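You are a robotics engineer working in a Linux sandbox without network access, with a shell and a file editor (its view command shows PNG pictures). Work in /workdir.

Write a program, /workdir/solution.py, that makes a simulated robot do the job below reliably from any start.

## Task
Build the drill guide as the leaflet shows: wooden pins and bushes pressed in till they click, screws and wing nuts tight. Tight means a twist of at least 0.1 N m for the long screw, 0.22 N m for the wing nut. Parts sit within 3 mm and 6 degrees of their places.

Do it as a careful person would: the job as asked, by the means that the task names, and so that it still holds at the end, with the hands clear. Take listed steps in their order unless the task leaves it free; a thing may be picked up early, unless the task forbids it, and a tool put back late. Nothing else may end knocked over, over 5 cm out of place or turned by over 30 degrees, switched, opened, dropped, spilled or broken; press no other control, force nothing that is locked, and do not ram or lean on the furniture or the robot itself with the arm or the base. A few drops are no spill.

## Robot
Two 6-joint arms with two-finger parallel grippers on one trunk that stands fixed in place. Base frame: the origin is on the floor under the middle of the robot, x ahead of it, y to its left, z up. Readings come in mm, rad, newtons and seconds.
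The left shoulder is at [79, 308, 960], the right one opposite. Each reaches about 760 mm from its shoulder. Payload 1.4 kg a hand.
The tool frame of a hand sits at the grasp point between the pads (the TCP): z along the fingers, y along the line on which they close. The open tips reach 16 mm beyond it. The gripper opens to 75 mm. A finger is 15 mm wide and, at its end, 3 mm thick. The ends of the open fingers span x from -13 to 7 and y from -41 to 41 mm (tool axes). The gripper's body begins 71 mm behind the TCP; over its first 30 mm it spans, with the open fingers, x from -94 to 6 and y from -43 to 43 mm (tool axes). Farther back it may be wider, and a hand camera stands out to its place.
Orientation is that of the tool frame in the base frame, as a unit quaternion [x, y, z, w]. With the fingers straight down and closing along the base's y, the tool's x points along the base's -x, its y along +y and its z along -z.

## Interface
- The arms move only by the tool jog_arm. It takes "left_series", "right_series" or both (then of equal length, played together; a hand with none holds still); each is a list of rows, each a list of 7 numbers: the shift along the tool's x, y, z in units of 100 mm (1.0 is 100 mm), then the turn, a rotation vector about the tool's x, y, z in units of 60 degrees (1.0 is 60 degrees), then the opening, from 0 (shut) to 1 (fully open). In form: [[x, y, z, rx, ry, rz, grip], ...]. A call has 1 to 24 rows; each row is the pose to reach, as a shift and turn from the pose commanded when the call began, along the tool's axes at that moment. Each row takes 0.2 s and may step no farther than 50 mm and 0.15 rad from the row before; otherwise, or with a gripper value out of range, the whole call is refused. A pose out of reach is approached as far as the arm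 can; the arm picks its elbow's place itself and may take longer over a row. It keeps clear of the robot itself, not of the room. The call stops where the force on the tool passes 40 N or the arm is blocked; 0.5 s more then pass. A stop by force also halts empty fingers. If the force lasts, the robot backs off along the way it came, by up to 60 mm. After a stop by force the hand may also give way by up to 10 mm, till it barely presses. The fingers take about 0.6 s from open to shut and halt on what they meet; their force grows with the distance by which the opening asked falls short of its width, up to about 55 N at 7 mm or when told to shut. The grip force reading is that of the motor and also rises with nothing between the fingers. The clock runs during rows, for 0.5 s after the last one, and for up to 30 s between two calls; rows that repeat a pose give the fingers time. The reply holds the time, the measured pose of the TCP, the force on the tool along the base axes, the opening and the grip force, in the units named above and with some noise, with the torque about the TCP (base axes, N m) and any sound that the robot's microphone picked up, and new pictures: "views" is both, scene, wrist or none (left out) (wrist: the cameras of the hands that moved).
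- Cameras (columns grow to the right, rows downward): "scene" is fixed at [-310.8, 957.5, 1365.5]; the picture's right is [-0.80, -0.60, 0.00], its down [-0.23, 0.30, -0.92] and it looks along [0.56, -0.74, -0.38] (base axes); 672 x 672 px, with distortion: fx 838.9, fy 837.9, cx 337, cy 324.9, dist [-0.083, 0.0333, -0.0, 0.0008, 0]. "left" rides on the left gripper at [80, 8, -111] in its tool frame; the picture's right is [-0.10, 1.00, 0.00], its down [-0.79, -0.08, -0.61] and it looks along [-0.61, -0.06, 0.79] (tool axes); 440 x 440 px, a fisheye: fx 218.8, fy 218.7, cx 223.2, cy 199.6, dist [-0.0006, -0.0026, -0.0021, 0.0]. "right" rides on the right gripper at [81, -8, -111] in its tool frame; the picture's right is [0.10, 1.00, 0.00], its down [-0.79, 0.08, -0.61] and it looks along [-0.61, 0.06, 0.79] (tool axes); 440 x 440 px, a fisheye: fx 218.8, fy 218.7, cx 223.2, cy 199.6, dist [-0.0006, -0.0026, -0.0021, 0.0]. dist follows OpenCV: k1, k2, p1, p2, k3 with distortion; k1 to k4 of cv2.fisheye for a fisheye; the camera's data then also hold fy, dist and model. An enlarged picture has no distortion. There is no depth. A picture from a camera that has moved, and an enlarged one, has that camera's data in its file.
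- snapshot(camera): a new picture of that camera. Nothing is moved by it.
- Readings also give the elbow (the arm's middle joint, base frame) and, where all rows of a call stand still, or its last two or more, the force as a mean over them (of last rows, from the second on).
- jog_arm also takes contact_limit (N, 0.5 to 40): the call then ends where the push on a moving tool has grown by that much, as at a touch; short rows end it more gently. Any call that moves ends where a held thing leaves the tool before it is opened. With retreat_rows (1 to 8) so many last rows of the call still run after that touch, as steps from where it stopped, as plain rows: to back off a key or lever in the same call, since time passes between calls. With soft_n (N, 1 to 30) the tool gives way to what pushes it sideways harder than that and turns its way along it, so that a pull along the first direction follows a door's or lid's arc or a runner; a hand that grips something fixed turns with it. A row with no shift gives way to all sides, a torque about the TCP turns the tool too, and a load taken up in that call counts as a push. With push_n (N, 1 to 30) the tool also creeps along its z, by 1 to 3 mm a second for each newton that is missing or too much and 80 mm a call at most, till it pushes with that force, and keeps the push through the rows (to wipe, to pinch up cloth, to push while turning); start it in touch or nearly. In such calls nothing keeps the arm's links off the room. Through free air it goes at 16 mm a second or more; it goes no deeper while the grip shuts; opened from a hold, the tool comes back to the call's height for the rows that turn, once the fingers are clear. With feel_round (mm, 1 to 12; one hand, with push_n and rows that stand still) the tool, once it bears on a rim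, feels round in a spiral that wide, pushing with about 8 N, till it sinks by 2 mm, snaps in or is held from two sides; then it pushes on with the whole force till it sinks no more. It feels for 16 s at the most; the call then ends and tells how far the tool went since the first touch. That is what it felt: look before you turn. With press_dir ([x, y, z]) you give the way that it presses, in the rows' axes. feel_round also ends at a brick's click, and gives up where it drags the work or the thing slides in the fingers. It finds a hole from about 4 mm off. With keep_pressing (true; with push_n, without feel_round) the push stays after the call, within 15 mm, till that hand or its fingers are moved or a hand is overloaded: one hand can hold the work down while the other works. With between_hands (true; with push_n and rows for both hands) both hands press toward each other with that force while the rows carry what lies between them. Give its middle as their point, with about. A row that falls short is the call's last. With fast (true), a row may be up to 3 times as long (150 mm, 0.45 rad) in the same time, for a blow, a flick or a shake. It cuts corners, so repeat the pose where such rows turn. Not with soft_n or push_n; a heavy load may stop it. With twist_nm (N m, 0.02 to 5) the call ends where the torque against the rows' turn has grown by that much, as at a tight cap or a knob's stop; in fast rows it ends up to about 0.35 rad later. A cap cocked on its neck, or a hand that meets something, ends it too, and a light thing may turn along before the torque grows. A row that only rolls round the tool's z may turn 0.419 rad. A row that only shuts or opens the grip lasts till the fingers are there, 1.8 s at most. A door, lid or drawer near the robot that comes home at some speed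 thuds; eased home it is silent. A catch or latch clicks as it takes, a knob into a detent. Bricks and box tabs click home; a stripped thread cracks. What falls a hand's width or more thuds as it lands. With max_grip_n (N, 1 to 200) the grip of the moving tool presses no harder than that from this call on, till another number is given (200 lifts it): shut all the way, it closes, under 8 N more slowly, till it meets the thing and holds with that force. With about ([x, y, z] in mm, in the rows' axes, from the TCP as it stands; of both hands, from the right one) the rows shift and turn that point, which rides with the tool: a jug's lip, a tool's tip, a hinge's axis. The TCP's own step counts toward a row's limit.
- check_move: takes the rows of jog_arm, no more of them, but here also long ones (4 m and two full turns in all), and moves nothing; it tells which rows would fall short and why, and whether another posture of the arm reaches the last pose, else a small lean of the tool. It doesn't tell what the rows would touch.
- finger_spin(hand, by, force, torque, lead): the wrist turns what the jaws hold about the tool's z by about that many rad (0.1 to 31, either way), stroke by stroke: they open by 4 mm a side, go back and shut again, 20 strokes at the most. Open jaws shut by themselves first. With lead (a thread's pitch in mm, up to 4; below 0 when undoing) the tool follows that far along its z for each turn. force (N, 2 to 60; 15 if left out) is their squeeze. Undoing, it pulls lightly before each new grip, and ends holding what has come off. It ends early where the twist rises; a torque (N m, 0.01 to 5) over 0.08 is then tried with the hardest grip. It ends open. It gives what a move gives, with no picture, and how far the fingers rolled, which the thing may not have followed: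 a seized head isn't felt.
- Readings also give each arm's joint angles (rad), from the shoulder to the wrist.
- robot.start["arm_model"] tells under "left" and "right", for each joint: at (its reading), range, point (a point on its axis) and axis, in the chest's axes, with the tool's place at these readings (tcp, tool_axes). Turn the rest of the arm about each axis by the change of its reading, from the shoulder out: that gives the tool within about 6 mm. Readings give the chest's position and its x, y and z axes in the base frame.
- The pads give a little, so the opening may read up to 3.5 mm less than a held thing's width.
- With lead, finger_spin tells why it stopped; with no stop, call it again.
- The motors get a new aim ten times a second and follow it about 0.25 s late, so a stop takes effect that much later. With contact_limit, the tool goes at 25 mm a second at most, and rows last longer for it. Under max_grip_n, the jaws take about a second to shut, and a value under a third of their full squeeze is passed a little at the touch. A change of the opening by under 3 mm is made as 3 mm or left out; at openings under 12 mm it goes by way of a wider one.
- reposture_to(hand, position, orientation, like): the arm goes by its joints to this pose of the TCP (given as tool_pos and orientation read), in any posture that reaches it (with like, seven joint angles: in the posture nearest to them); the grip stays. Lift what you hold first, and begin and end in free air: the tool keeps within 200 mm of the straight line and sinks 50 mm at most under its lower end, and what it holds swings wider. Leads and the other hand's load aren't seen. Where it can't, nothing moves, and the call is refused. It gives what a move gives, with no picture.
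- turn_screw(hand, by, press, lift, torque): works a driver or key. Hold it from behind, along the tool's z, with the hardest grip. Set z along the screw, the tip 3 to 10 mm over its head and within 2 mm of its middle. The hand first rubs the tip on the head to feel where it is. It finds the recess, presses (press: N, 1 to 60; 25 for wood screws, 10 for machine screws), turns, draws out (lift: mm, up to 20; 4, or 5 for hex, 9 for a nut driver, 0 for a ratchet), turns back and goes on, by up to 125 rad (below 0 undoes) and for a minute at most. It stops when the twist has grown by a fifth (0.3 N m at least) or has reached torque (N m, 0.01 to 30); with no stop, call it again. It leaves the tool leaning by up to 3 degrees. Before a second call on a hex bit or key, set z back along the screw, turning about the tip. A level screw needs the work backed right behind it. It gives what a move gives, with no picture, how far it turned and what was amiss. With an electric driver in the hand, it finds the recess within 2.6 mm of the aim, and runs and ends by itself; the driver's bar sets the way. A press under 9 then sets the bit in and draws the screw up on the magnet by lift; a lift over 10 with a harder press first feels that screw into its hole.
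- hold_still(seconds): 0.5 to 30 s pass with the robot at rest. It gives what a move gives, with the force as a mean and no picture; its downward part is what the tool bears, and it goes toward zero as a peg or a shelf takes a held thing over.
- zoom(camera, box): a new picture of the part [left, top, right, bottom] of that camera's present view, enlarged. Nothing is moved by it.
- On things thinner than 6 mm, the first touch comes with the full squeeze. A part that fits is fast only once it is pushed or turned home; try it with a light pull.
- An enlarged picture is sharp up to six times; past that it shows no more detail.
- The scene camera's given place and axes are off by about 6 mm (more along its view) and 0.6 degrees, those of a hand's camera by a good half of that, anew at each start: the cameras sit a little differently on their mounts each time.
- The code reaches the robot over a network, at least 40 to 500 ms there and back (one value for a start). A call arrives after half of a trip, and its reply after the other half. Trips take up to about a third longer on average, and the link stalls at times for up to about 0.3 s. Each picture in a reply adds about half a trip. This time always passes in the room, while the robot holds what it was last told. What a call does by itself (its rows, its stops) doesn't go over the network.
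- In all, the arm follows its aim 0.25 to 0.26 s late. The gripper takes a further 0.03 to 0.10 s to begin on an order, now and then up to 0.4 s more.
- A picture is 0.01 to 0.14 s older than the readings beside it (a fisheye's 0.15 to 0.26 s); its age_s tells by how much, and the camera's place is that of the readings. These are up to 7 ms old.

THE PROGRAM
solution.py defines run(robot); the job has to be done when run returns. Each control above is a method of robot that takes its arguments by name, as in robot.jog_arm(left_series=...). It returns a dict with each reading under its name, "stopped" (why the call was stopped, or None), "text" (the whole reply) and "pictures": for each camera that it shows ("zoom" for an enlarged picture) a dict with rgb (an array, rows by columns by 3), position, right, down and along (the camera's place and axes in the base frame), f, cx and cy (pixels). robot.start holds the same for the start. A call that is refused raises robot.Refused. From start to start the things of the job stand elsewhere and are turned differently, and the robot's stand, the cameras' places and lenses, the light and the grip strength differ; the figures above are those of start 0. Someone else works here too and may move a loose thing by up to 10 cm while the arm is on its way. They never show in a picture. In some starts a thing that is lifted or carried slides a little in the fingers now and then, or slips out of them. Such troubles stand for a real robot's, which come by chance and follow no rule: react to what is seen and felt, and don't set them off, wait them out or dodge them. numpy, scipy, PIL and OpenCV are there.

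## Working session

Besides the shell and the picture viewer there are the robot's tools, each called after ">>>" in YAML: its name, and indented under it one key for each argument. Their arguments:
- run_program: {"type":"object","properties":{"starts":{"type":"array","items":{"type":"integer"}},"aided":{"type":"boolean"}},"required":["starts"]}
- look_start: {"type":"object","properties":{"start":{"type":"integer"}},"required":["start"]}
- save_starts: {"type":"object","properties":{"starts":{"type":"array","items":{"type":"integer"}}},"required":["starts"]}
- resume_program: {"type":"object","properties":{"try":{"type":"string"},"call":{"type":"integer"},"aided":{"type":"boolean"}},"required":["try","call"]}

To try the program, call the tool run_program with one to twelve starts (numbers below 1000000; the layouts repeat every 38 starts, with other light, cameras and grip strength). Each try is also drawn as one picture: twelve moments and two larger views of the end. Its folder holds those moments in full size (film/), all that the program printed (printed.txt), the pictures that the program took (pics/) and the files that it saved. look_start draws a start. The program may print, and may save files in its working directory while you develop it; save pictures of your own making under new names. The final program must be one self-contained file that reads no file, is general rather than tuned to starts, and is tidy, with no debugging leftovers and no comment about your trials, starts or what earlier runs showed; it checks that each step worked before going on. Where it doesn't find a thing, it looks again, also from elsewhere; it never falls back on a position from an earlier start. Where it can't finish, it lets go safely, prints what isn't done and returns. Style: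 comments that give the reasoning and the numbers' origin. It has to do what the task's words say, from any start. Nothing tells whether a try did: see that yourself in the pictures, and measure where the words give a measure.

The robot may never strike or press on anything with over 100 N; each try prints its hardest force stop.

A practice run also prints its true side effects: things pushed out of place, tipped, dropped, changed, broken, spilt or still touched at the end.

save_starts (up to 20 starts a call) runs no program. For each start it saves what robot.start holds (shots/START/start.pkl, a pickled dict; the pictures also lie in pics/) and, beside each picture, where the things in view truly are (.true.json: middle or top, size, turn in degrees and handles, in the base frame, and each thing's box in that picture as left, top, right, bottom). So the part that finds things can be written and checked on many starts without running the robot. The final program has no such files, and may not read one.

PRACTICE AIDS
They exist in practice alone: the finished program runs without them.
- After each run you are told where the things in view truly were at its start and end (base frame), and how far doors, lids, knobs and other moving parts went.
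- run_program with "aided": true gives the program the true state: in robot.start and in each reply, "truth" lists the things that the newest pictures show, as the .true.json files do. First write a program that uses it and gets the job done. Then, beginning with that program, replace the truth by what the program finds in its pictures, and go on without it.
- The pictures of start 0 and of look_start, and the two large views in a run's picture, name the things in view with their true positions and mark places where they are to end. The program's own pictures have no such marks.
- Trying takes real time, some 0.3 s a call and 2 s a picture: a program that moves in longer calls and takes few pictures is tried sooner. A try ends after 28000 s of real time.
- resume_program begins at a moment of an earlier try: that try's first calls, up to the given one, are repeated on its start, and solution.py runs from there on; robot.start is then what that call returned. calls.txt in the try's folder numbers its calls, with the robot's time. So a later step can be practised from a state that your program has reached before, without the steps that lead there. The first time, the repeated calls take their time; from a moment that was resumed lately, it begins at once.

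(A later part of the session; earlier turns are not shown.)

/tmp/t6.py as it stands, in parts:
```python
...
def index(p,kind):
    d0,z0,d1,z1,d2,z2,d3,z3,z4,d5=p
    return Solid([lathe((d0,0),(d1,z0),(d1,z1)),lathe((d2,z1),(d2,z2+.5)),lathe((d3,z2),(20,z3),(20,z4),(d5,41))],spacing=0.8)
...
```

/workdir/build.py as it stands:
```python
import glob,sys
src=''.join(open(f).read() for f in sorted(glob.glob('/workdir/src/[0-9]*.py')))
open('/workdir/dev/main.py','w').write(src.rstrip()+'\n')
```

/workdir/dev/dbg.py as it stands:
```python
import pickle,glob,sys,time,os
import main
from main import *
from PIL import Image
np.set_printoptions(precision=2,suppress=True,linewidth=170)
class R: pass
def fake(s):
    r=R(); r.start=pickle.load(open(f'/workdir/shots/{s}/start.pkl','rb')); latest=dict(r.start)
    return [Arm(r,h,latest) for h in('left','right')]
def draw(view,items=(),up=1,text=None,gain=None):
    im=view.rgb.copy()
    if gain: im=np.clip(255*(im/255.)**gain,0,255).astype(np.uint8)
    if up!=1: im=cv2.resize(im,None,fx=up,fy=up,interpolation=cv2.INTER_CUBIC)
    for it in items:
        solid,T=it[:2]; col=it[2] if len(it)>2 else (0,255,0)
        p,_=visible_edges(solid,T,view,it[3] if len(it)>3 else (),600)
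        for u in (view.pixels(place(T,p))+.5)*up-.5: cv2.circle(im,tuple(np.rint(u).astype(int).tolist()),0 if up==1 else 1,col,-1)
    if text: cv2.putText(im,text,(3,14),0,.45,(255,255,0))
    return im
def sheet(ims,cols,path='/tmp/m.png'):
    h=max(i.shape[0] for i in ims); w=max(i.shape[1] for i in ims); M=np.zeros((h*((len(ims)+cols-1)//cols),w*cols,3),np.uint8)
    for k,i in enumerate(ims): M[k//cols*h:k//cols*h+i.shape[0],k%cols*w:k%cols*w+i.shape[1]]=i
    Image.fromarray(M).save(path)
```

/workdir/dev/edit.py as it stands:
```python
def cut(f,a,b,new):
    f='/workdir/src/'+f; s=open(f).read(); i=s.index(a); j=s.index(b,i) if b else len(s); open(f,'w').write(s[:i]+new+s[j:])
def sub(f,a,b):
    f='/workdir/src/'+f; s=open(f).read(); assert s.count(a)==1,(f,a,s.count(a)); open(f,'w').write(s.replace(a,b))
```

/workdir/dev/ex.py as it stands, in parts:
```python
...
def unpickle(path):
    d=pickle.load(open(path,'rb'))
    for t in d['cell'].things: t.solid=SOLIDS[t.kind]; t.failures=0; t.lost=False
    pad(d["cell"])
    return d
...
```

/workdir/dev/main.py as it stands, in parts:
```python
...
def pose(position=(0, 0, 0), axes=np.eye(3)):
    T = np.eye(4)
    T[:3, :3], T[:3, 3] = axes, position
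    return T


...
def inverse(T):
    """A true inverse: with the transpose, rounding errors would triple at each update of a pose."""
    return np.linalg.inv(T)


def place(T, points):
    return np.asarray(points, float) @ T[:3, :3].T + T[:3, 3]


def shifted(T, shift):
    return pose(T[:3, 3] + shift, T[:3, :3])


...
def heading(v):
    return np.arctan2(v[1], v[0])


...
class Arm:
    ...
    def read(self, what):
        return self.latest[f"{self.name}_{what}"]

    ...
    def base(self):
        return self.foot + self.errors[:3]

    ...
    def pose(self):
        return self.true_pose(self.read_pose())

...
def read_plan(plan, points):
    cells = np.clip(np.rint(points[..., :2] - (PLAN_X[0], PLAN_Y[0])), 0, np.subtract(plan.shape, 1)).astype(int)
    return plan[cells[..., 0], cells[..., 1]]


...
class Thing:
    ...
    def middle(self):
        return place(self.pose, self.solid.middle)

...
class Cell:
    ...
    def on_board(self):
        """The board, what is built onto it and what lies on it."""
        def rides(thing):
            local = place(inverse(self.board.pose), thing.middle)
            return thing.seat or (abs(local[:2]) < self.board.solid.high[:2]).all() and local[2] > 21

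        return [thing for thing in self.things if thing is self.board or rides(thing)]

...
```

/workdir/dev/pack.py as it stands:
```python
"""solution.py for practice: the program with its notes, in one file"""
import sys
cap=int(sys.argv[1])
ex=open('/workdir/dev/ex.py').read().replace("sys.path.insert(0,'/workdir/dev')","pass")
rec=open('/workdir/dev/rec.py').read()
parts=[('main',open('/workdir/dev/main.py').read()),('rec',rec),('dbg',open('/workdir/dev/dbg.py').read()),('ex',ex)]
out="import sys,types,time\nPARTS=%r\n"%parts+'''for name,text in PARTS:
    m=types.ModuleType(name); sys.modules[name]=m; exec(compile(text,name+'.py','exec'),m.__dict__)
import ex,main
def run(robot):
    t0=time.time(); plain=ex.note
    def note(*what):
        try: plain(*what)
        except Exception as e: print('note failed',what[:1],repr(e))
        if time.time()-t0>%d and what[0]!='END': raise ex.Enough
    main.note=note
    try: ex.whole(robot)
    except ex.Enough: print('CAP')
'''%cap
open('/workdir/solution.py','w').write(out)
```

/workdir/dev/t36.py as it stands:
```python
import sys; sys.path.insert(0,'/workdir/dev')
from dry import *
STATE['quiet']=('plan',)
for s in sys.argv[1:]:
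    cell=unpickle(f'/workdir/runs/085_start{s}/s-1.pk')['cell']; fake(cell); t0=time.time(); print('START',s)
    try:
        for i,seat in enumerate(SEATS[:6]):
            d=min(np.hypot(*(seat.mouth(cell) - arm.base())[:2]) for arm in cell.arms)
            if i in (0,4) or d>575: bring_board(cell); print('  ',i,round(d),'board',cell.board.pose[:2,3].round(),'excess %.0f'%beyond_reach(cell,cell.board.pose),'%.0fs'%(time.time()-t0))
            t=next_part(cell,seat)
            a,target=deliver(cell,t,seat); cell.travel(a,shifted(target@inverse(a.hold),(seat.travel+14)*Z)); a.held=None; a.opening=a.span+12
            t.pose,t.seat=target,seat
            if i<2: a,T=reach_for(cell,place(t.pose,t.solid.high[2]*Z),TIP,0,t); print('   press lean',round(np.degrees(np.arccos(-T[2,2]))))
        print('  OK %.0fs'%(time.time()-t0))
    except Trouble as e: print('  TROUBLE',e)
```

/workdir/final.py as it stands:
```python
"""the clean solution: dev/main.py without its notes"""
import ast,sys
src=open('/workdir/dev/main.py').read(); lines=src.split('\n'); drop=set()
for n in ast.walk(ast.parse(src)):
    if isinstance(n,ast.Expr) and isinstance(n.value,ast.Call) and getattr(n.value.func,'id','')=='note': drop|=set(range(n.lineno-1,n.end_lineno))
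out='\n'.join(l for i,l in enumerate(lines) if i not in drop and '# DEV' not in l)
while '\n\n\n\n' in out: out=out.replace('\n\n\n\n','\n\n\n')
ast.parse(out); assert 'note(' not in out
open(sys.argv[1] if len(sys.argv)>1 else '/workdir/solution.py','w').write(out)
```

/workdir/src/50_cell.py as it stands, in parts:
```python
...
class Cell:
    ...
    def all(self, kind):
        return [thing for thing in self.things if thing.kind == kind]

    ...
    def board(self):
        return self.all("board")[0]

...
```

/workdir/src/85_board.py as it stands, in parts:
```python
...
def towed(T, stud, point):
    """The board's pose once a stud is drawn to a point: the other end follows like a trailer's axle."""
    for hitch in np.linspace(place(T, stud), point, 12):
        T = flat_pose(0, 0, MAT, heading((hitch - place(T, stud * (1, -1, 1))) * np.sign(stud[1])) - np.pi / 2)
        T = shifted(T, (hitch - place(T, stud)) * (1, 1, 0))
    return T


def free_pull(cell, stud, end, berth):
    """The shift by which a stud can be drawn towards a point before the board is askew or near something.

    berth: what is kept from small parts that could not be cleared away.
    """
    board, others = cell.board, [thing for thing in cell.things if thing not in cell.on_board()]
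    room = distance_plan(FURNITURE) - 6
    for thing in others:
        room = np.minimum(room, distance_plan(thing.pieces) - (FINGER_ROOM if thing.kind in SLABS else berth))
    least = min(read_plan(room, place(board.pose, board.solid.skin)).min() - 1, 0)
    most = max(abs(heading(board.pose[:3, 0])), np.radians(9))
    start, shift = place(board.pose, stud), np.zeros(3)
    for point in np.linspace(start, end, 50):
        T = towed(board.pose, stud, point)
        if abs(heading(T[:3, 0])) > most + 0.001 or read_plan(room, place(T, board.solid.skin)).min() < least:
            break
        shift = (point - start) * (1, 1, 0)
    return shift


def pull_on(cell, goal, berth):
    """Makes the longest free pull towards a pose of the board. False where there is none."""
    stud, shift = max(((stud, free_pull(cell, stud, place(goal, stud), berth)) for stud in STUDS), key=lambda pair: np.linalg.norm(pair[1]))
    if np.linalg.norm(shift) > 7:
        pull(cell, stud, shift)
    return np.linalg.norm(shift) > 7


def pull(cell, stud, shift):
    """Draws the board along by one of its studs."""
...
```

```bash
cd /workdir && grep -n "def on_board" -A10 src/50_cell.py && python - <<'E'
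import sys; sys.path.insert(0,'dev')
from edit import *
sub('85_board.py','''    least = min(read_plan(room, place(board.pose, board.solid.skin)).min() - 1, 0)
    most =''','''    outline = board.solid.skin
    for plate in cell.all("plate"):
        if plate not in others and not plate.seat:  # riding, it creeps out over the board's edge by some 4 mm a pull
            outline = np.vstack([outline, place(inverse(board.pose) @ plate.pose, plate.solid.skin) - 4 * X])
    least = min(read_plan(room, place(board.pose, outline)).min() - 1, 0)
    most =''')
sub('85_board.py','''or read_plan(room, place(T, board.solid.skin)).min() < least:''','''or read_plan(room, place(T, outline)).min() < least:''')
E
python build.py; sed -i "s/085_start/086_start/" dev/t36.py
for s in 107 112 89 92; do (OMP_NUM_THREADS=1 timeout 100 python dev/t36.py $s > /tmp/d$s.txt 2>&1 &) ; done; sleep 1; for i in $(seq 100); do pgrep -f t36.py >/dev/null || break; sleep 1; done; cat /tmp/d107.txt /tmp/d112.txt /tmp/d89.txt /tmp/d92.txt
```

```text
115:    def on_board(self):
116-        """The board, what is built onto it and what lies on it."""
117-        def rides(thing):
118-            local = place(inverse(self.board.pose), thing.middle)
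119-            return thing.seat or (abs(local[:2]) < self.board.solid.high[:2]).all() and local[2] > 21
120-
121-        return [thing for thing in self.things if thing is self.board or rides(thing)]
122-
123-    def move(self, thing, T):
124-        """Takes up a new pose of a thing. If it is part of the work, all of the work goes with it."""
125-        change = T @ inverse(thing.pose)
START 107
    move red bush [392. -20. 753.] 0 -> [ 415. -402.  752.] 0 r
    move index pin [335.  31. 762.] 0 -> [ 540. -377.  762.] 0 r
    move screw [401.  48. 747.] 85 -> [ 415. -352.  747.] 85 r
    move screw [372.  82. 747.] 83 -> [ 540. -427.  747.] 83 r
    pull -155.0 [-18.   2.   0.] r 30 slack 0.49 -> [ 561. -111.] -3
    pull 155.0 [-18.   2.   0.] l 30 slack 0.41 -> [ 552. -110.] 0
    move plate [ 388. -180.  748.] 0 -> [ 513. -109.  769.] 0 r
    move fence [ 455. -113.  752.] 0 -> [330. -95. 752.] 0 r
    pull 155.0 [-48.   4.   0.] l 25 slack 0.35 -> [ 528. -103.] 9
    pull -155.0 [-96.   4.   0.] r 25 slack 0.44 -> [480. -99.] -9
    pull 155.0 [-75.   4.   0.] l 15 slack 0.40 -> [442. -96.] 5
    pull -155.0 [-27.   0.   0.] r 15 slack 0.46 -> [428. -95.] 0
   0 672 board [428. -95.] excess 26 10s
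   press lean 20
   press lean 15
    pull 155.0 [-33.   0.   0.] l 15 slack 0.77 -> [412. -94.] 6
    pull -155.0 [-33.  -2.   0.] r 15 slack 0.48 -> [395. -95.] 0
   4 524 board [395. -95.] excess -1 15s
    move screw [ 540. -427.  747.] 83 -> [ 357. -145.  767.] 86 r
  OK 24s
START 112
    move stop block [ 376. -277.  752.] 0 -> [ 390. -377.  752.] 0 r
    move blue bush [468. 112. 753.] 19 -> [440. 123. 752.] 0 l
    move blue bush [397.  93. 753.] 0 -> [ 415. -452.  752.] 0 r
    move screw [401. 127. 747.] 85 -> [ 565. -377.  747.] 85 r
    pull -155.0 [-17.   3.   0.] r 25 slack 0.35 -> [ 562. -110.] -3
    pull 155.0 [-14.   2.   0.] l 30 slack 0.36 -> [ 555. -108.] -1
    move plate [ 385. -112.  748.] 0 -> [ 516. -108.  769.] 0 r
    move fence [ 455. -112.  752.] 0 -> [330. -85. 752.] 0 r
    pull -155.0 [-44.   7.   0.] r 25 slack 0.49 -> [ 533. -103.] -9
    pull 155.0 [-10.   1.   0.] l 30 slack 0.51 -> [ 528. -103.] -7
    pull -155.0 [-9.  1.  0.] r 15 slack 0.49 -> [ 524. -102.] -9
    pull 155.0 [-18.   2.   0.] l 25 slack 0.38 -> [ 515. -101.] -5
    pull -155.0 [-18.   3.   0.] r 15 slack 0.51 -> [506. -99.] -9
    pull 155.0 [-77.  10.   0.] l 25 slack 0.53 -> [467. -91.] 5
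    pull -155.0 [-55.   4.   0.] r 15 slack 0.57 -> [440. -87.] -5
    pull 155.0 [-26.   1.   0.] l 15 slack 0.78 -> [427. -86.] 0
   0 671 board [427. -86.] excess 22 34s
   press lean 20
   press lean 15
    pull 155.0 [-27.   1.   0.] l 15 slack 0.72 -> [413. -84.] 5
    move blue bush [440. 123. 752.] 0 -> [540.  48. 752.] 0 l
    pull -155.0 [-26.  -1.   0.] r 15 slack 0.51 -> [400. -85.] 0
   4 521 board [400. -85.] excess -1 36s
    move screw [ 565. -377.  747.] 85 -> [ 362. -135.  767.] 86 r
  OK 39s
START 89
    move blue bush [341.  54. 753.] 0 -> [ 415. -452.  752.] 0 r
    pull 155.0 [-18.   2.   0.] l 40 slack 0.48 -> [ 561. -110.] 3
    pull -155.0 [-18.   2.   0.] r 40 slack 0.35 -> [ 552. -108.] 0
    move plate [ 385. -113.  748.] 0 -> [340. -90. 748.] 0 r
    move fence [ 455. -113.  752.] 0 -> [398. -90. 752.] 0 l
    pull 155.0 [-48.   5.   0.] l 35 slack 0.46 -> [ 528. -101.] 9
    pull -155.0 [-54.   3.   0.] r 35 slack 0.28 -> [500. -96.] -1
    pull 155.0 [-9.  0.  0.] l 25 slack 0.50 -> [496. -95.] 0
    move plate [340. -90. 748.] 0 -> [457. -96. 769.] 0 l
    move fence [398. -90. 752.] 0 -> [330. -90. 752.] 0 l
    pull -155.0 [-50.   3.   0.] r 25 slack 0.38 -> [471. -95.] -9
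    pull 155.0 [-67.   4.   0.] l 20 slack 0.37 -> [437. -92.] 4
    pull -155.0 [-19.   1.   0.] r 15 slack 0.41 -> [428. -91.] 0
   0 698 board [428. -91.] excess 67 8s
   press lean 25
   1 582 board [428. -91.] excess 67 9s
   press lean 30
   2 581 board [428. -91.] excess 67 11s
    pull -155.0 [-33.   1.   0.] r 15 slack 0.49 -> [411. -91.] -6
    move red bush [384. 119. 752.] 0 -> [415. 123. 752.] 0 l
    pull 155.0 [-32.   2.   0.] l 15 slack 0.73 -> [395. -90.] 0
   4 546 board [395. -90.] excess 39 15s
    move screw [587. 246. 746.] 86 -> [357.  10. 767.] 86 l
  OK 23s
START 92
    move stop block [ 390. -278.  752.] 0 -> [ 415. -502.  752.] 0 r
    move red bush [396.  48. 753.] 14 -> [ 415. -402.  752.] 0 r
    move wing nut [ 619. -322.  750.] 90 -> [ 565. -402.  750.] 90 r
    pull 155.0 [-16.   0.   0.] l 40 slack 0.51 -> [ 562. -112.] 3
    pull -155.0 [-16.   0.   0.] r 25 slack 0.47 -> [ 553. -112.] 0
    move plate [ 384. -112.  748.] 0 -> [ 514. -111.  769.] 0 r
    move fence [ 455. -112.  752.] 0 -> [ 330. -110.  752.] 0 r
    pull 155.0 [-50.   1.   0.] l 35 slack 0.45 -> [ 528. -109.] 9
    pull -155.0 [-96.  -2.   0.] r 20 slack 0.48 -> [ 480. -111.] -9
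    pull 155.0 [-74.   2.   0.] l 25 slack 0.47 -> [ 443. -110.] 5
    pull -155.0 [-27.  -0.   0.] r 15 slack 0.68 -> [ 429. -110.] 0
   0 641 board [ 429. -110.] excess 16 6s
   press lean 15
    move pin [525. 288. 764.] 0 -> [540.  23. 764.] 0 l
   press lean 15
   4 529 board [ 429. -110.] excess 16 18s
    move screw [572. 269. 747.] 89 -> [ 391. -185.  767.] 86 l
  OK 23s
```

```bash
cd /workdir && cat > /tmp/b.py <<'E'
import sys,glob; sys.path.insert(0,'/workdir/dev')
from ex import *
for d in sorted(glob.glob('/workdir/runs/08[56]_start*')):
    out=[]
    for k in (1,2):
        try: c=unpickle(f'{d}/s{k}.pk')['cell']
        except Exception as e: continue
        out.append(f"s{k} board {c.board.pose[:2,3].round()} plate {c.all('plate')[0].middle.round()} fence {c.all('fence')[0].middle.round()}")
    if out: print(d[-12:], 'base %.0f'%np.mean([a.base()[0] for a in c.arms]), *out)
print(c.board.solid.high, c.all('plate')[0].solid.high, c.all('fence')[0].solid.high)
E
python /tmp/b.py; grep "plan fence\|plan plate" runs/086_start89/log.txt runs/086_start92/log.txt | cut -c1-200
```

```text
/085_start22 base 115 s1 board [ 555. -112.] plate [ 384. -174.  748.] fence [ 455. -112.  752.] s2 board [ 555. -111.] plate [ 384. -174.  748.] fence [ 595. -111.  774.]
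/085_start32 base 113 s1 board [ 554. -114.] plate [ 385. -112.  748.] fence [ 455. -112.  752.] s2 board [ 549. -118.] plate [ 385. -112.  748.] fence [ 589. -117.  772.]
/085_start33 base -1 s1 board [ 431. -140.] plate [ 389. -139.  770.] fence [ 331. -155.  752.] s2 board [ 431. -139.] plate [ 387. -136.  770.] fence [ 471. -140.  773.]
/085_start34 base 113 s1 board [ 553. -113.] plate [ 385. -112.  748.] fence [ 455. -112.  752.] s2 board [ 554. -115.] plate [ 385. -112.  748.] fence [ 594. -115.  773.]
/085_start35 base 64 s1 board [ 464. -113.] plate [ 417. -113.  769.] fence [ 330. -125.  752.] s2 board [ 460. -115.] plate [ 420. -118.  769.] fence [ 500. -115.  773.]
/085_start37 base 67 s1 board [ 463. -124.] plate [ 419. -124.  768.] fence [ 330. -133.  752.] s2 board [ 464. -123.] plate [ 422. -124.  768.] fence [ 504. -123.  773.]
/085_start59 base 166 s1 board [ 570. -113.] plate [ 367. -239.  748.] fence [ 451. -146.  752.] s2 board [ 571. -113.] plate [ 367. -239.  748.] fence [ 611. -114.  772.]
/085_start61 base 164 s1 board [ 570. -111.] plate [ 385. -112.  748.] fence [ 455. -112.  752.] s2 board [ 570. -112.] plate [ 385. -112.  748.] fence [ 610. -112.  773.]
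/085_start63 base 71 s1 board [ 462. -128.] plate [ 412. -202.  770.] fence [ 330. -145.  752.] s2 board [ 462. -132.] plate [ 421. -132.  769.] fence [ 502. -132.  774.]
/085_start65 base 109 s1 board [ 555. -114.] plate [ 385. -112.  748.] fence [ 455. -112.  752.] s2 board [ 555. -113.] plate [ 385. -112.  748.] fence [ 595. -114.  773.]
086_start100 base 119 s1 board [ 550. -113.] plate [381.  -1. 748.] fence [ 455. -112.  752.] s2 board [ 553. -113.] plate [381.  -1. 748.] fence [ 593. -114.  772.]
086_start104 base 57 s1 board [451. -99.] plate [406. -99. 769.] fence [330. -95. 752.] s2 board [ 450. -101.] plate [ 404. -103.  768.] fence [ 490. -101.  772.]
086_start107 base 6 s1 board [432. -99.] plate [384. -83. 770.] fence [332. -95. 752.]
086_start111 base 63 s1 board [ 457. -118.] plate [ 416. -121.  770.] fence [ 330. -130.  752.] s2 board [ 458. -117.] plate [ 419. -121.  770.] fence [ 498. -117.  774.]
086_start112 base 9 s1 board [431. -93.] plate [ 382. -138.  769.] fence [330. -85. 752.] s2 board [431. -94.] plate [ 381. -140.  770.] fence [471. -94. 773.]
/086_start77 base 167 s1 board [ 571. -114.] plate [ 385. -112.  748.] fence [ 455. -112.  752.] s2 board [ 571. -114.] plate [ 385. -112.  748.] fence [ 611. -114.  772.]
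/086_start80 base 163 s1 board [ 571. -112.] plate [390. -90. 748.] fence [ 455. -112.  752.] s2 board [ 571. -111.] plate [390. -90. 748.] fence [ 611. -112.  773.]
/086_start83 base 65 s1 board [ 476. -138.] plate [ 437. -138.  770.] fence [ 332. -146.  753.] s2 board [ 477. -138.] plate [ 438. -137.  770.] fence [ 517. -139.  773.]
/086_start86 base 100 s1 board [ 506. -137.] plate [ 466. -137.  769.] fence [ 331. -143.  752.] s2 board [ 506. -134.] plate [ 467. -130.  769.] fence [ 546. -135.  773.]
/086_start89 base -44 s1 board [429. -98.] plate [376.  -1. 769.] fence [328. -90. 753.] s2 board [429. -94.] plate [389. -14. 772.] fence [469. -94. 774.]
/086_start92 base 9 s1 board [ 432. -109.] plate [ 380. -106.  770.] fence [ 331. -110.  753.] s2 board [ 432. -109.] plate [ 391. -107.  770.] fence [ 472. -109.  774.]
/086_start95 base 150 s1 board [ 554. -112.] plate [ 354. -304.  748.] fence [ 455. -112.  752.] s2 board [ 555. -114.] plate [ 354. -304.  748.] fence [ 595. -115.  774.]
[ 65. 180.  50.] [ 25. 114.  12.] [ 15. 180.  20.]
runs/086_start89/log.txt:  NOTE [449] plan fence [328.1 -90.5 752.9] 0 []
runs/086_start89/log.txt:  NOTE [449] plan fence [328.1 -90.5 752.9] 0 []
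runs/086_start89/log.txt:  NOTE [464] plan fence [328.1 -90.5 752.9] 0 []
runs/086_start89/log.txt:  NOTE [464] plan fence [328.1 -90.5 752.9] 0 []
runs/086_start89/log.txt:  NOTE [515] plan fence [328.1 -90.5 752.9] 0 [(8.7, 'l', 42, True)]
runs/086_start89/log.txt:  NOTE [593] plan plate [360.6 -17.4 769.6] 1 [(1.6, 'l', 27, True)]
runs/086_start92/log.txt:  NOTE [527] plan fence [ 330.8 -110.2  753.1] 0 []
runs/086_start92/log.txt:  NOTE [527] plan fence [ 330.8 -110.2  753.1] 0 []
runs/086_start92/log.txt:  NOTE [570] plan fence [ 330.8 -110.2  753.1] 0 [(0.0, 'r', 15, True)]
runs/086_start92/log.txt:  NOTE [597] plan plate [ 391.3 -106.9  770. ] 0 [(0.3, 'r', 15, True)]
```

```bash
cd /workdir && python - <<'E'
import sys; sys.path.insert(0,'dev')
from edit import *
sub('85_board.py','''    outline = board.solid.skin
    for plate in cell.all("plate"):
        if plate not in others and not plate.seat:  # riding, it creeps out over the board's edge by some 4 mm a pull
            outline = np.vstack([outline, place(inverse(board.pose) @ plate.pose, plate.solid.skin) - 4 * X])
''','''    outline, plate = board.solid.skin, cell.all("plate")[0]
    if berth > 0 and plate not in others and not plate.seat:
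        # A riding plate needs 10 mm more: it creeps by some 4 mm a pull, and at its height a finger is thicker.
        outline = np.vstack([outline, place(inverse(board.pose) @ plate.pose, plate.solid.skin) - 10 * X])
''')
sub('85_board.py','''    berth: what is kept from small parts that could not be cleared away.''','''    berth: what is kept from small parts that could not be cleared away; below 0 for a pull that has to be made.''')
E
python build.py; cat > /tmp/t37.py <<'E'
import sys; sys.path.insert(0,'/workdir/dev')
import dry, main
plain=dry.fake
def fake(cell):
    plain(cell); pull=main.pull
    def creeping(cell,stud,shift):
        pull(cell,stud,shift); p=cell.all('plate')[0]
        if p in cell.on_board() and not p.seat: p.pose=main.shifted(p.pose,-1.6*main.X); print('       plate',p.middle.round())
    main.pull=creeping
dry.fake=fake
exec(open('/workdir/dev/t36.py').read())
E
for s in 107 112 89 92 104 86; do (OMP_NUM_THREADS=1 timeout 70 python /tmp/t37.py $s > /tmp/d$s.txt 2>&1 &) ; done; sleep 1; for i in $(seq 70); do pgrep -f t37.py >/dev/null || break; sleep 1; done; for s in 107 112 89 92 104 86; do grep -v "move [^pf]" /tmp/d$s.txt; done; ls -l --time-style=full-iso runs/086_start107/*.pk runs/086_start112/*.pk runs/086_start92/s[0-4].pk
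```

```text
START 107
    pull -155.0 [-18.   2.   0.] r 30 slack 0.49 -> [ 561. -111.] -3
    pull 155.0 [-18.   2.   0.] l 30 slack 0.41 -> [ 552. -110.] 0
    move plate [ 388. -180.  748.] 0 -> [ 513. -109.  769.] 0 r
    move fence [ 455. -113.  752.] 0 -> [330. -95. 752.] 0 r
    pull 155.0 [-48.   4.   0.] l 25 slack 0.35 -> [ 528. -103.] 9
       plate [ 488. -109.  769.]
    pull -155.0 [-96.   4.   0.] r 25 slack 0.44 -> [480. -99.] -9
       plate [438. -93. 769.]
    pull 155.0 [-69.   4.   0.] l 15 slack 0.40 -> [445. -97.] 4
       plate [ 401. -100.  769.]
    pull -155.0 [-10.   0.   0.] r 15 slack 0.46 -> [440. -96.] 2
       plate [395. -98. 769.]
    pull -155.0 [-10.   0.   0.] r 15 slack 0.49 -> [435. -96.] 0
       plate [388. -96. 769.]
   0 672 board [435. -96.] excess 32 18s
   press lean 20
   press lean 20
    pull -155.0 [-40.   1.   0.] r 15 slack 0.49 -> [415. -96.] -7
    pull 155.0 [-40.   3.   0.] l 15 slack 0.75 -> [395. -95.] 0
   4 531 board [395. -95.] excess -1 28s
  OK 44s
START 112
    pull -155.0 [-17.   3.   0.] r 25 slack 0.35 -> [ 562. -110.] -3
    pull 155.0 [-14.   2.   0.] l 30 slack 0.36 -> [ 555. -108.] -1
    move plate [ 385. -112.  748.] 0 -> [ 516. -108.  769.] 0 r
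    move fence [ 455. -112.  752.] 0 -> [330. -85. 752.] 0 r
    pull -155.0 [-44.   7.   0.] r 25 slack 0.49 -> [ 533. -103.] -9
       plate [493. -97. 769.]
    pull 155.0 [-10.   1.   0.] l 30 slack 0.51 -> [ 528. -103.] -7
       plate [486. -98. 769.]
    pull -155.0 [-9.  1.  0.] r 15 slack 0.49 -> [ 524. -102.] -9
       plate [480. -96. 769.]
    pull 155.0 [-18.   2.   0.] l 25 slack 0.38 -> [ 515. -101.] -5
       plate [470. -97. 769.]
    pull -155.0 [-18.   3.   0.] r 15 slack 0.51 -> [506. -99.] -9
       plate [459. -93. 769.]
    pull 155.0 [-77.  10.   0.] l 25 slack 0.53 -> [467. -91.] 5
       plate [419. -96. 769.]
    pull -155.0 [-38.   2.   0.] r 15 slack 0.57 -> [448. -88.] -2
       plate [398. -87. 769.]
    pull 155.0 [-10.   1.   0.] l 15 slack 0.71 -> [443. -87.] 0
       plate [391. -88. 769.]
   0 671 board [443. -87.] excess 36 56s
   press lean 25
   press lean 20
    pull -155.0 [-43.   2.   0.] r 15 slack 0.52 -> [421. -86.] -8
    pull 155.0 [-43.   3.   0.] l 15 slack 0.67 -> [400. -85.] 0
   4 535 board [400. -85.] excess -1 59s
  OK 62s
START 89
    pull 155.0 [-18.   2.   0.] l 40 slack 0.48 -> [ 561. -110.] 3
    pull -155.0 [-18.   2.   0.] r 40 slack 0.35 -> [ 552. -108.] 0
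    move plate [ 385. -113.  748.] 0 -> [340. -90. 748.] 0 r
    move fence [ 455. -113.  752.] 0 -> [398. -90. 752.] 0 l
    pull 155.0 [-48.   5.   0.] l 35 slack 0.46 -> [ 528. -101.] 9
    pull -155.0 [-54.   3.   0.] r 35 slack 0.28 -> [500. -96.] -1
    pull 155.0 [-9.  0.  0.] l 25 slack 0.50 -> [496. -95.] 0
    move plate [340. -90. 748.] 0 -> [457. -96. 769.] 0 l
    move fence [398. -90. 752.] 0 -> [330. -90. 752.] 0 l
    pull -155.0 [-50.   3.   0.] r 25 slack 0.38 -> [471. -95.] -9
       plate [431. -89. 769.]
    pull 155.0 [-59.   4.   0.] l 20 slack 0.37 -> [441. -93.] 2
       plate [399. -94. 769.]
    pull -155.0 [-11.   0.   0.] r 15 slack 0.41 -> [436. -92.] 0
       plate [392. -92. 769.]
    pull -155.0 [-9.  0.  0.] r 15 slack 0.46 -> [431. -92.] -2
       plate [386. -91. 769.]
    pull 155.0 [-8.  0.  0.] l 15 slack 0.67 -> [427. -91.] 0
       plate [380. -91. 769.]
    pull 155.0 [-32.   1.   0.] l 15 slack 0.73 -> [411. -89.] 6
       plate [363. -94. 769.]
    pull -155.0 [-32.  -2.   0.] r 15 slack 0.49 -> [395. -90.] 0
       plate [345. -90. 769.]
   0 698 board [395. -90.] excess 39 17s
   press lean 20
   press lean 25
    pull 155.0 [24.  0.  0.] l 15 slack 0.69 -> [407. -90.] -4
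       plate [355. -86. 769.]
    pull -155.0 [24.  0.  0.] r 15 slack 0.71 -> [419. -89.] 0
       plate [366. -89. 769.]
    pull -155.0 [-24.  -1.   0.] r 15 slack 0.61 -> [407. -90.] -4
       plate [352. -87. 769.]
    pull 155.0 [-24.   1.   0.] l 15 slack 0.61 -> [395. -90.] 0
       plate [338. -90. 769.]
  TROUBLE no hand gets the fence at [330. -90. 752.] to its seat
START 92
    pull 155.0 [-16.   0.   0.] l 40 slack 0.51 -> [ 562. -112.] 3
    pull -155.0 [-16.   0.   0.] r 25 slack 0.47 -> [ 553. -112.] 0
    move plate [ 384. -112.  748.] 0 -> [ 514. -111.  769.] 0 r
    move fence [ 455. -112.  752.] 0 -> [ 330. -110.  752.] 0 r
    pull 155.0 [-50.   1.   0.] l 35 slack 0.45 -> [ 528. -109.] 9
       plate [ 488. -115.  769.]
    pull -155.0 [-96.  -2.   0.] r 20 slack 0.48 -> [ 480. -111.] -9
       plate [ 438. -105.  769.]
    pull 155.0 [-69.   2.   0.] l 25 slack 0.47 -> [ 445. -110.] 4
       plate [ 402. -113.  769.]
    pull -155.0 [-9. -0.  0.] r 15 slack 0.68 -> [ 441. -110.] 2
       plate [ 395. -112.  769.]
    pull -155.0 [-10.  -0.   0.] r 15 slack 0.71 -> [ 435. -110.] 0
       plate [ 389. -110.  769.]
   0 641 board [ 435. -110.] excess 21 9s
   press lean 15
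    move pin [525. 288. 764.] 0 -> [540.  23. 764.] 0 l
   press lean 15
    pull -155.0 [-26.  -0.   0.] r 15 slack 0.70 -> [ 422. -110.] -5
    pull 155.0 [-25.   1.   0.] l 15 slack 0.60 -> [ 410. -110.] 0
   4 534 board [ 410. -110.] excess -0 33s
  OK 48s
START 104
    pull 155.0 [-18.   3.   0.] l 20 slack 0.52 -> [ 561. -110.] 3
    pull -155.0 [-20.   2.   0.] r 20 slack 0.47 -> [ 551. -107.] -1
    move plate [ 385. -112.  748.] 0 -> [ 512. -107.  769.] 0 l
    move fence [ 455. -112.  752.] 0 -> [330. -95. 752.] 0 l
    pull 155.0 [-53.   6.   0.] l 15 slack 0.47 -> [524. -99.] 9
       plate [ 484. -105.  769.]
    pull -155.0 [-97.   2.   0.] r 15 slack 0.43 -> [475. -97.] -9
       plate [434. -91. 769.]
    pull 155.0 [-54.   4.   0.] l 15 slack 0.68 -> [448. -95.] 1
       plate [404. -96. 769.]
   0 606 board [448. -95.] excess 2 16s
   press lean 15
   press lean 15
   4 473 board [448. -95.] excess 2 20s
  OK 44s
START 86
    pull -155.0 [-18.  -9.   0.] r 15 slack 0.50 -> [ 561. -122.] -3
    pull 155.0 [-17.  -6.   0.] r 20 slack 0.40 -> [ 552. -128.] 0
    move plate [ 385. -113.  748.] 0 -> [ 513. -128.  769.] 0 r
    move fence [ 455. -112.  752.] 0 -> [ 330. -145.  752.] 0 r
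    pull 155.0 [-48. -17.   0.] r 20 slack 0.53 -> [ 528. -143.] 9
       plate [ 488. -149.  769.]
    pull -155.0 [-47.  -4.   0.] r 15 slack 0.58 -> [ 505. -145.] 0
       plate [ 463. -145.  769.]
   0 540 board [ 505. -145.] excess -1 6s
    move pin [525. 246. 764.] 0 -> [390.  73. 764.] 0 l
   press lean 15
    move pin [525. 288. 764.] 0 -> [390.  73. 764.] 0 l
   press lean 15
   4 479 board [ 505. -145.] excess -1 43s
  OK 50s
-rw-r--r-- 1 agent agent 1330921 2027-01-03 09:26:04.295287314 +0000 runs/086_start107/s-1.pk
-rw-r--r-- 1 agent agent 1332116 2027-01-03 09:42:01.330100901 +0000 runs/086_start107/s0.pk
-rw-r--r-- 1 agent agent 1332201 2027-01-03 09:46:33.433191036 +0000 runs/086_start107/s1.pk
-rw-r--r-- 1 agent agent 1330923 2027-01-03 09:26:09.674618626 +0000 runs/086_start112/s-1.pk
-rw-r--r-- 1 agent agent 1332100 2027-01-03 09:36:53.654420039 +0000 runs/086_start112/s0.pk
-rw-r--r-- 1 agent agent 1332370 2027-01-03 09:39:28.252902218 +0000 runs/086_start112/s1.pk
-rw-r--r-- 1 agent agent 1332481 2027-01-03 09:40:39.599705993 +0000 runs/086_start112/s2.pk
-rw-r--r-- 1 agent agent 1331949 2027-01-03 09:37:47.360896368 +0000 runs/086_start92/s0.pk
-rw-r--r-- 1 agent agent 1332469 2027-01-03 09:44:11.693937988 +0000 runs/086_start92/s1.pk
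-rw-r--r-- 1 agent agent 1332729 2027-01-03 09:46:56.219859580 +0000 runs/086_start92/s2.pk
-rw-r--r-- 1 agent agent 1332980 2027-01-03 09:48:10.483725042 +0000 runs/086_start92/s3.pk
-rw-r--r-- 1 agent agent 1333634 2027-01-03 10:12:42.460452235 +0000 runs/086_start92/s4.pk
```

```bash
cd /workdir && python - <<'E'
import sys; sys.path.insert(0,'dev')
from edit import *
s=open('src/85_board.py').read()
a=s.index('    outline, plate = board.solid.skin'); b=s.index('def pull_on')
s=s[:a]+'''    # A riding plate needs 10 mm more: it creeps by some 4 mm a pull, and at its height a finger is thicker.
    outlines = [board.solid.skin] + [place(inverse(board.pose) @ plate.pose, plate.solid.skin) - 10 * X
                                     for plate in cell.all("plate") if berth > 0 and plate not in others]

    def spare(T):
        return np.array([read_plan(room, place(T, outline)).min() for outline in outlines])

    least = np.minimum(spare(board.pose) - 1, 0)
    most = max(abs(heading(board.pose[:3, 0])), np.radians(9))
    start, shift = place(board.pose, stud), np.zeros(3)
    for point in np.linspace(start, end, 50):
        T = towed(board.pose, stud, point)
        if abs(heading(T[:3, 0])) > most + 0.001 or (spare(T) < least).any():
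            break
        shift = (point - start) * (1, 1, 0)
    return shift


'''+s[b:]
open('src/85_board.py','w').write(s)
E
python build.py; sed -i 's/SEATS\[:6\]/SEATS[:4]/' dev/t36.py
for s in 107 89 92; do (OMP_NUM_THREADS=1 timeout 40 python /tmp/t37.py $s > /tmp/d$s.txt 2>&1 &) ; done; sleep 1; for i in $(seq 40); do pgrep -f t37.py >/dev/null || break; sleep 1; done; for s in 107 89 92; do grep -v "move [^pf]" /tmp/d$s.txt | tail -16; done
```

```text
    move plate [ 388. -180.  748.] 0 -> [ 513. -109.  769.] 0 r
    move fence [ 455. -113.  752.] 0 -> [330. -95. 752.] 0 r
    pull 155.0 [-48.   4.   0.] l 25 slack 0.35 -> [ 528. -103.] 9
       plate [ 488. -109.  769.]
    pull -155.0 [-96.   4.   0.] r 25 slack 0.44 -> [480. -99.] -9
       plate [438. -93. 769.]
    pull 155.0 [-69.   4.   0.] l 15 slack 0.40 -> [445. -97.] 4
       plate [ 401. -100.  769.]
    pull -155.0 [-10.   0.   0.] r 15 slack 0.46 -> [440. -96.] 2
       plate [395. -98. 769.]
    pull -155.0 [-10.   0.   0.] r 15 slack 0.49 -> [435. -96.] 0
       plate [388. -96. 769.]
   0 672 board [435. -96.] excess 32 9s
   press lean 20
   press lean 20
  OK 13s
       plate [431. -89. 769.]
    pull 155.0 [-59.   4.   0.] l 20 slack 0.37 -> [441. -93.] 2
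       plate [399. -94. 769.]
    pull -155.0 [-11.   0.   0.] r 15 slack 0.41 -> [436. -92.] 0
       plate [392. -92. 769.]
    pull -155.0 [-9.  0.  0.] r 15 slack 0.46 -> [431. -92.] -2
       plate [386. -91. 769.]
    pull 155.0 [-8.  0.  0.] l 15 slack 0.67 -> [427. -91.] 0
       plate [380. -91. 769.]
   0 698 board [427. -91.] excess 67 7s
   press lean 25
   1 582 board [427. -91.] excess 67 8s
   press lean 30
   2 581 board [427. -91.] excess 67 10s
    move plate [380. -91. 769.] 0 -> [388. -11. 769.] 0 l
  OK 15s
    move fence [ 455. -112.  752.] 0 -> [ 330. -110.  752.] 0 r
    pull 155.0 [-50.   1.   0.] l 35 slack 0.45 -> [ 528. -109.] 9
       plate [ 488. -115.  769.]
    pull -155.0 [-96.  -2.   0.] r 20 slack 0.48 -> [ 480. -111.] -9
       plate [ 438. -105.  769.]
    pull 155.0 [-69.   2.   0.] l 25 slack 0.47 -> [ 445. -110.] 4
       plate [ 402. -113.  769.]
    pull -155.0 [-9. -0.  0.] r 15 slack 0.68 -> [ 441. -110.] 2
       plate [ 395. -112.  769.]
    pull -155.0 [-10.  -0.   0.] r 15 slack 0.71 -> [ 435. -110.] 0
       plate [ 389. -110.  769.]
   0 641 board [ 435. -110.] excess 21 5s
   press lean 15
    move pin [525. 288. 764.] 0 -> [540.  23. 764.] 0 l
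   press lean 15
  OK 15s
```

```bash
cd /workdir && python final.py /workdir/clean_087.py && python dev/pack.py 1850 && python - <<'E'
s=open('/workdir/solution.py').read()
a="        if time.time()-t0>1850 and what[0]!='END': raise ex.Enough\n"
assert s.count(a)==1
s=s.replace(a,a+"        if what[0]=='DONE' and what[1]==3: raise ex.Enough\n")
open('/workdir/solution.py','w').write(s)
E
python -c "import solution; print('ok')"; (setsid nohup sh -c 'sleep 2400; cmp -s /workdir/solution.py /workdir/clean_087.py || grep -q "^PARTS=" /workdir/solution.py && grep -q "^PARTS=" /workdir/solution.py && cp /workdir/clean_086.py /workdir/solution.py' >/dev/null 2>&1 &)
```

```text
ok
```

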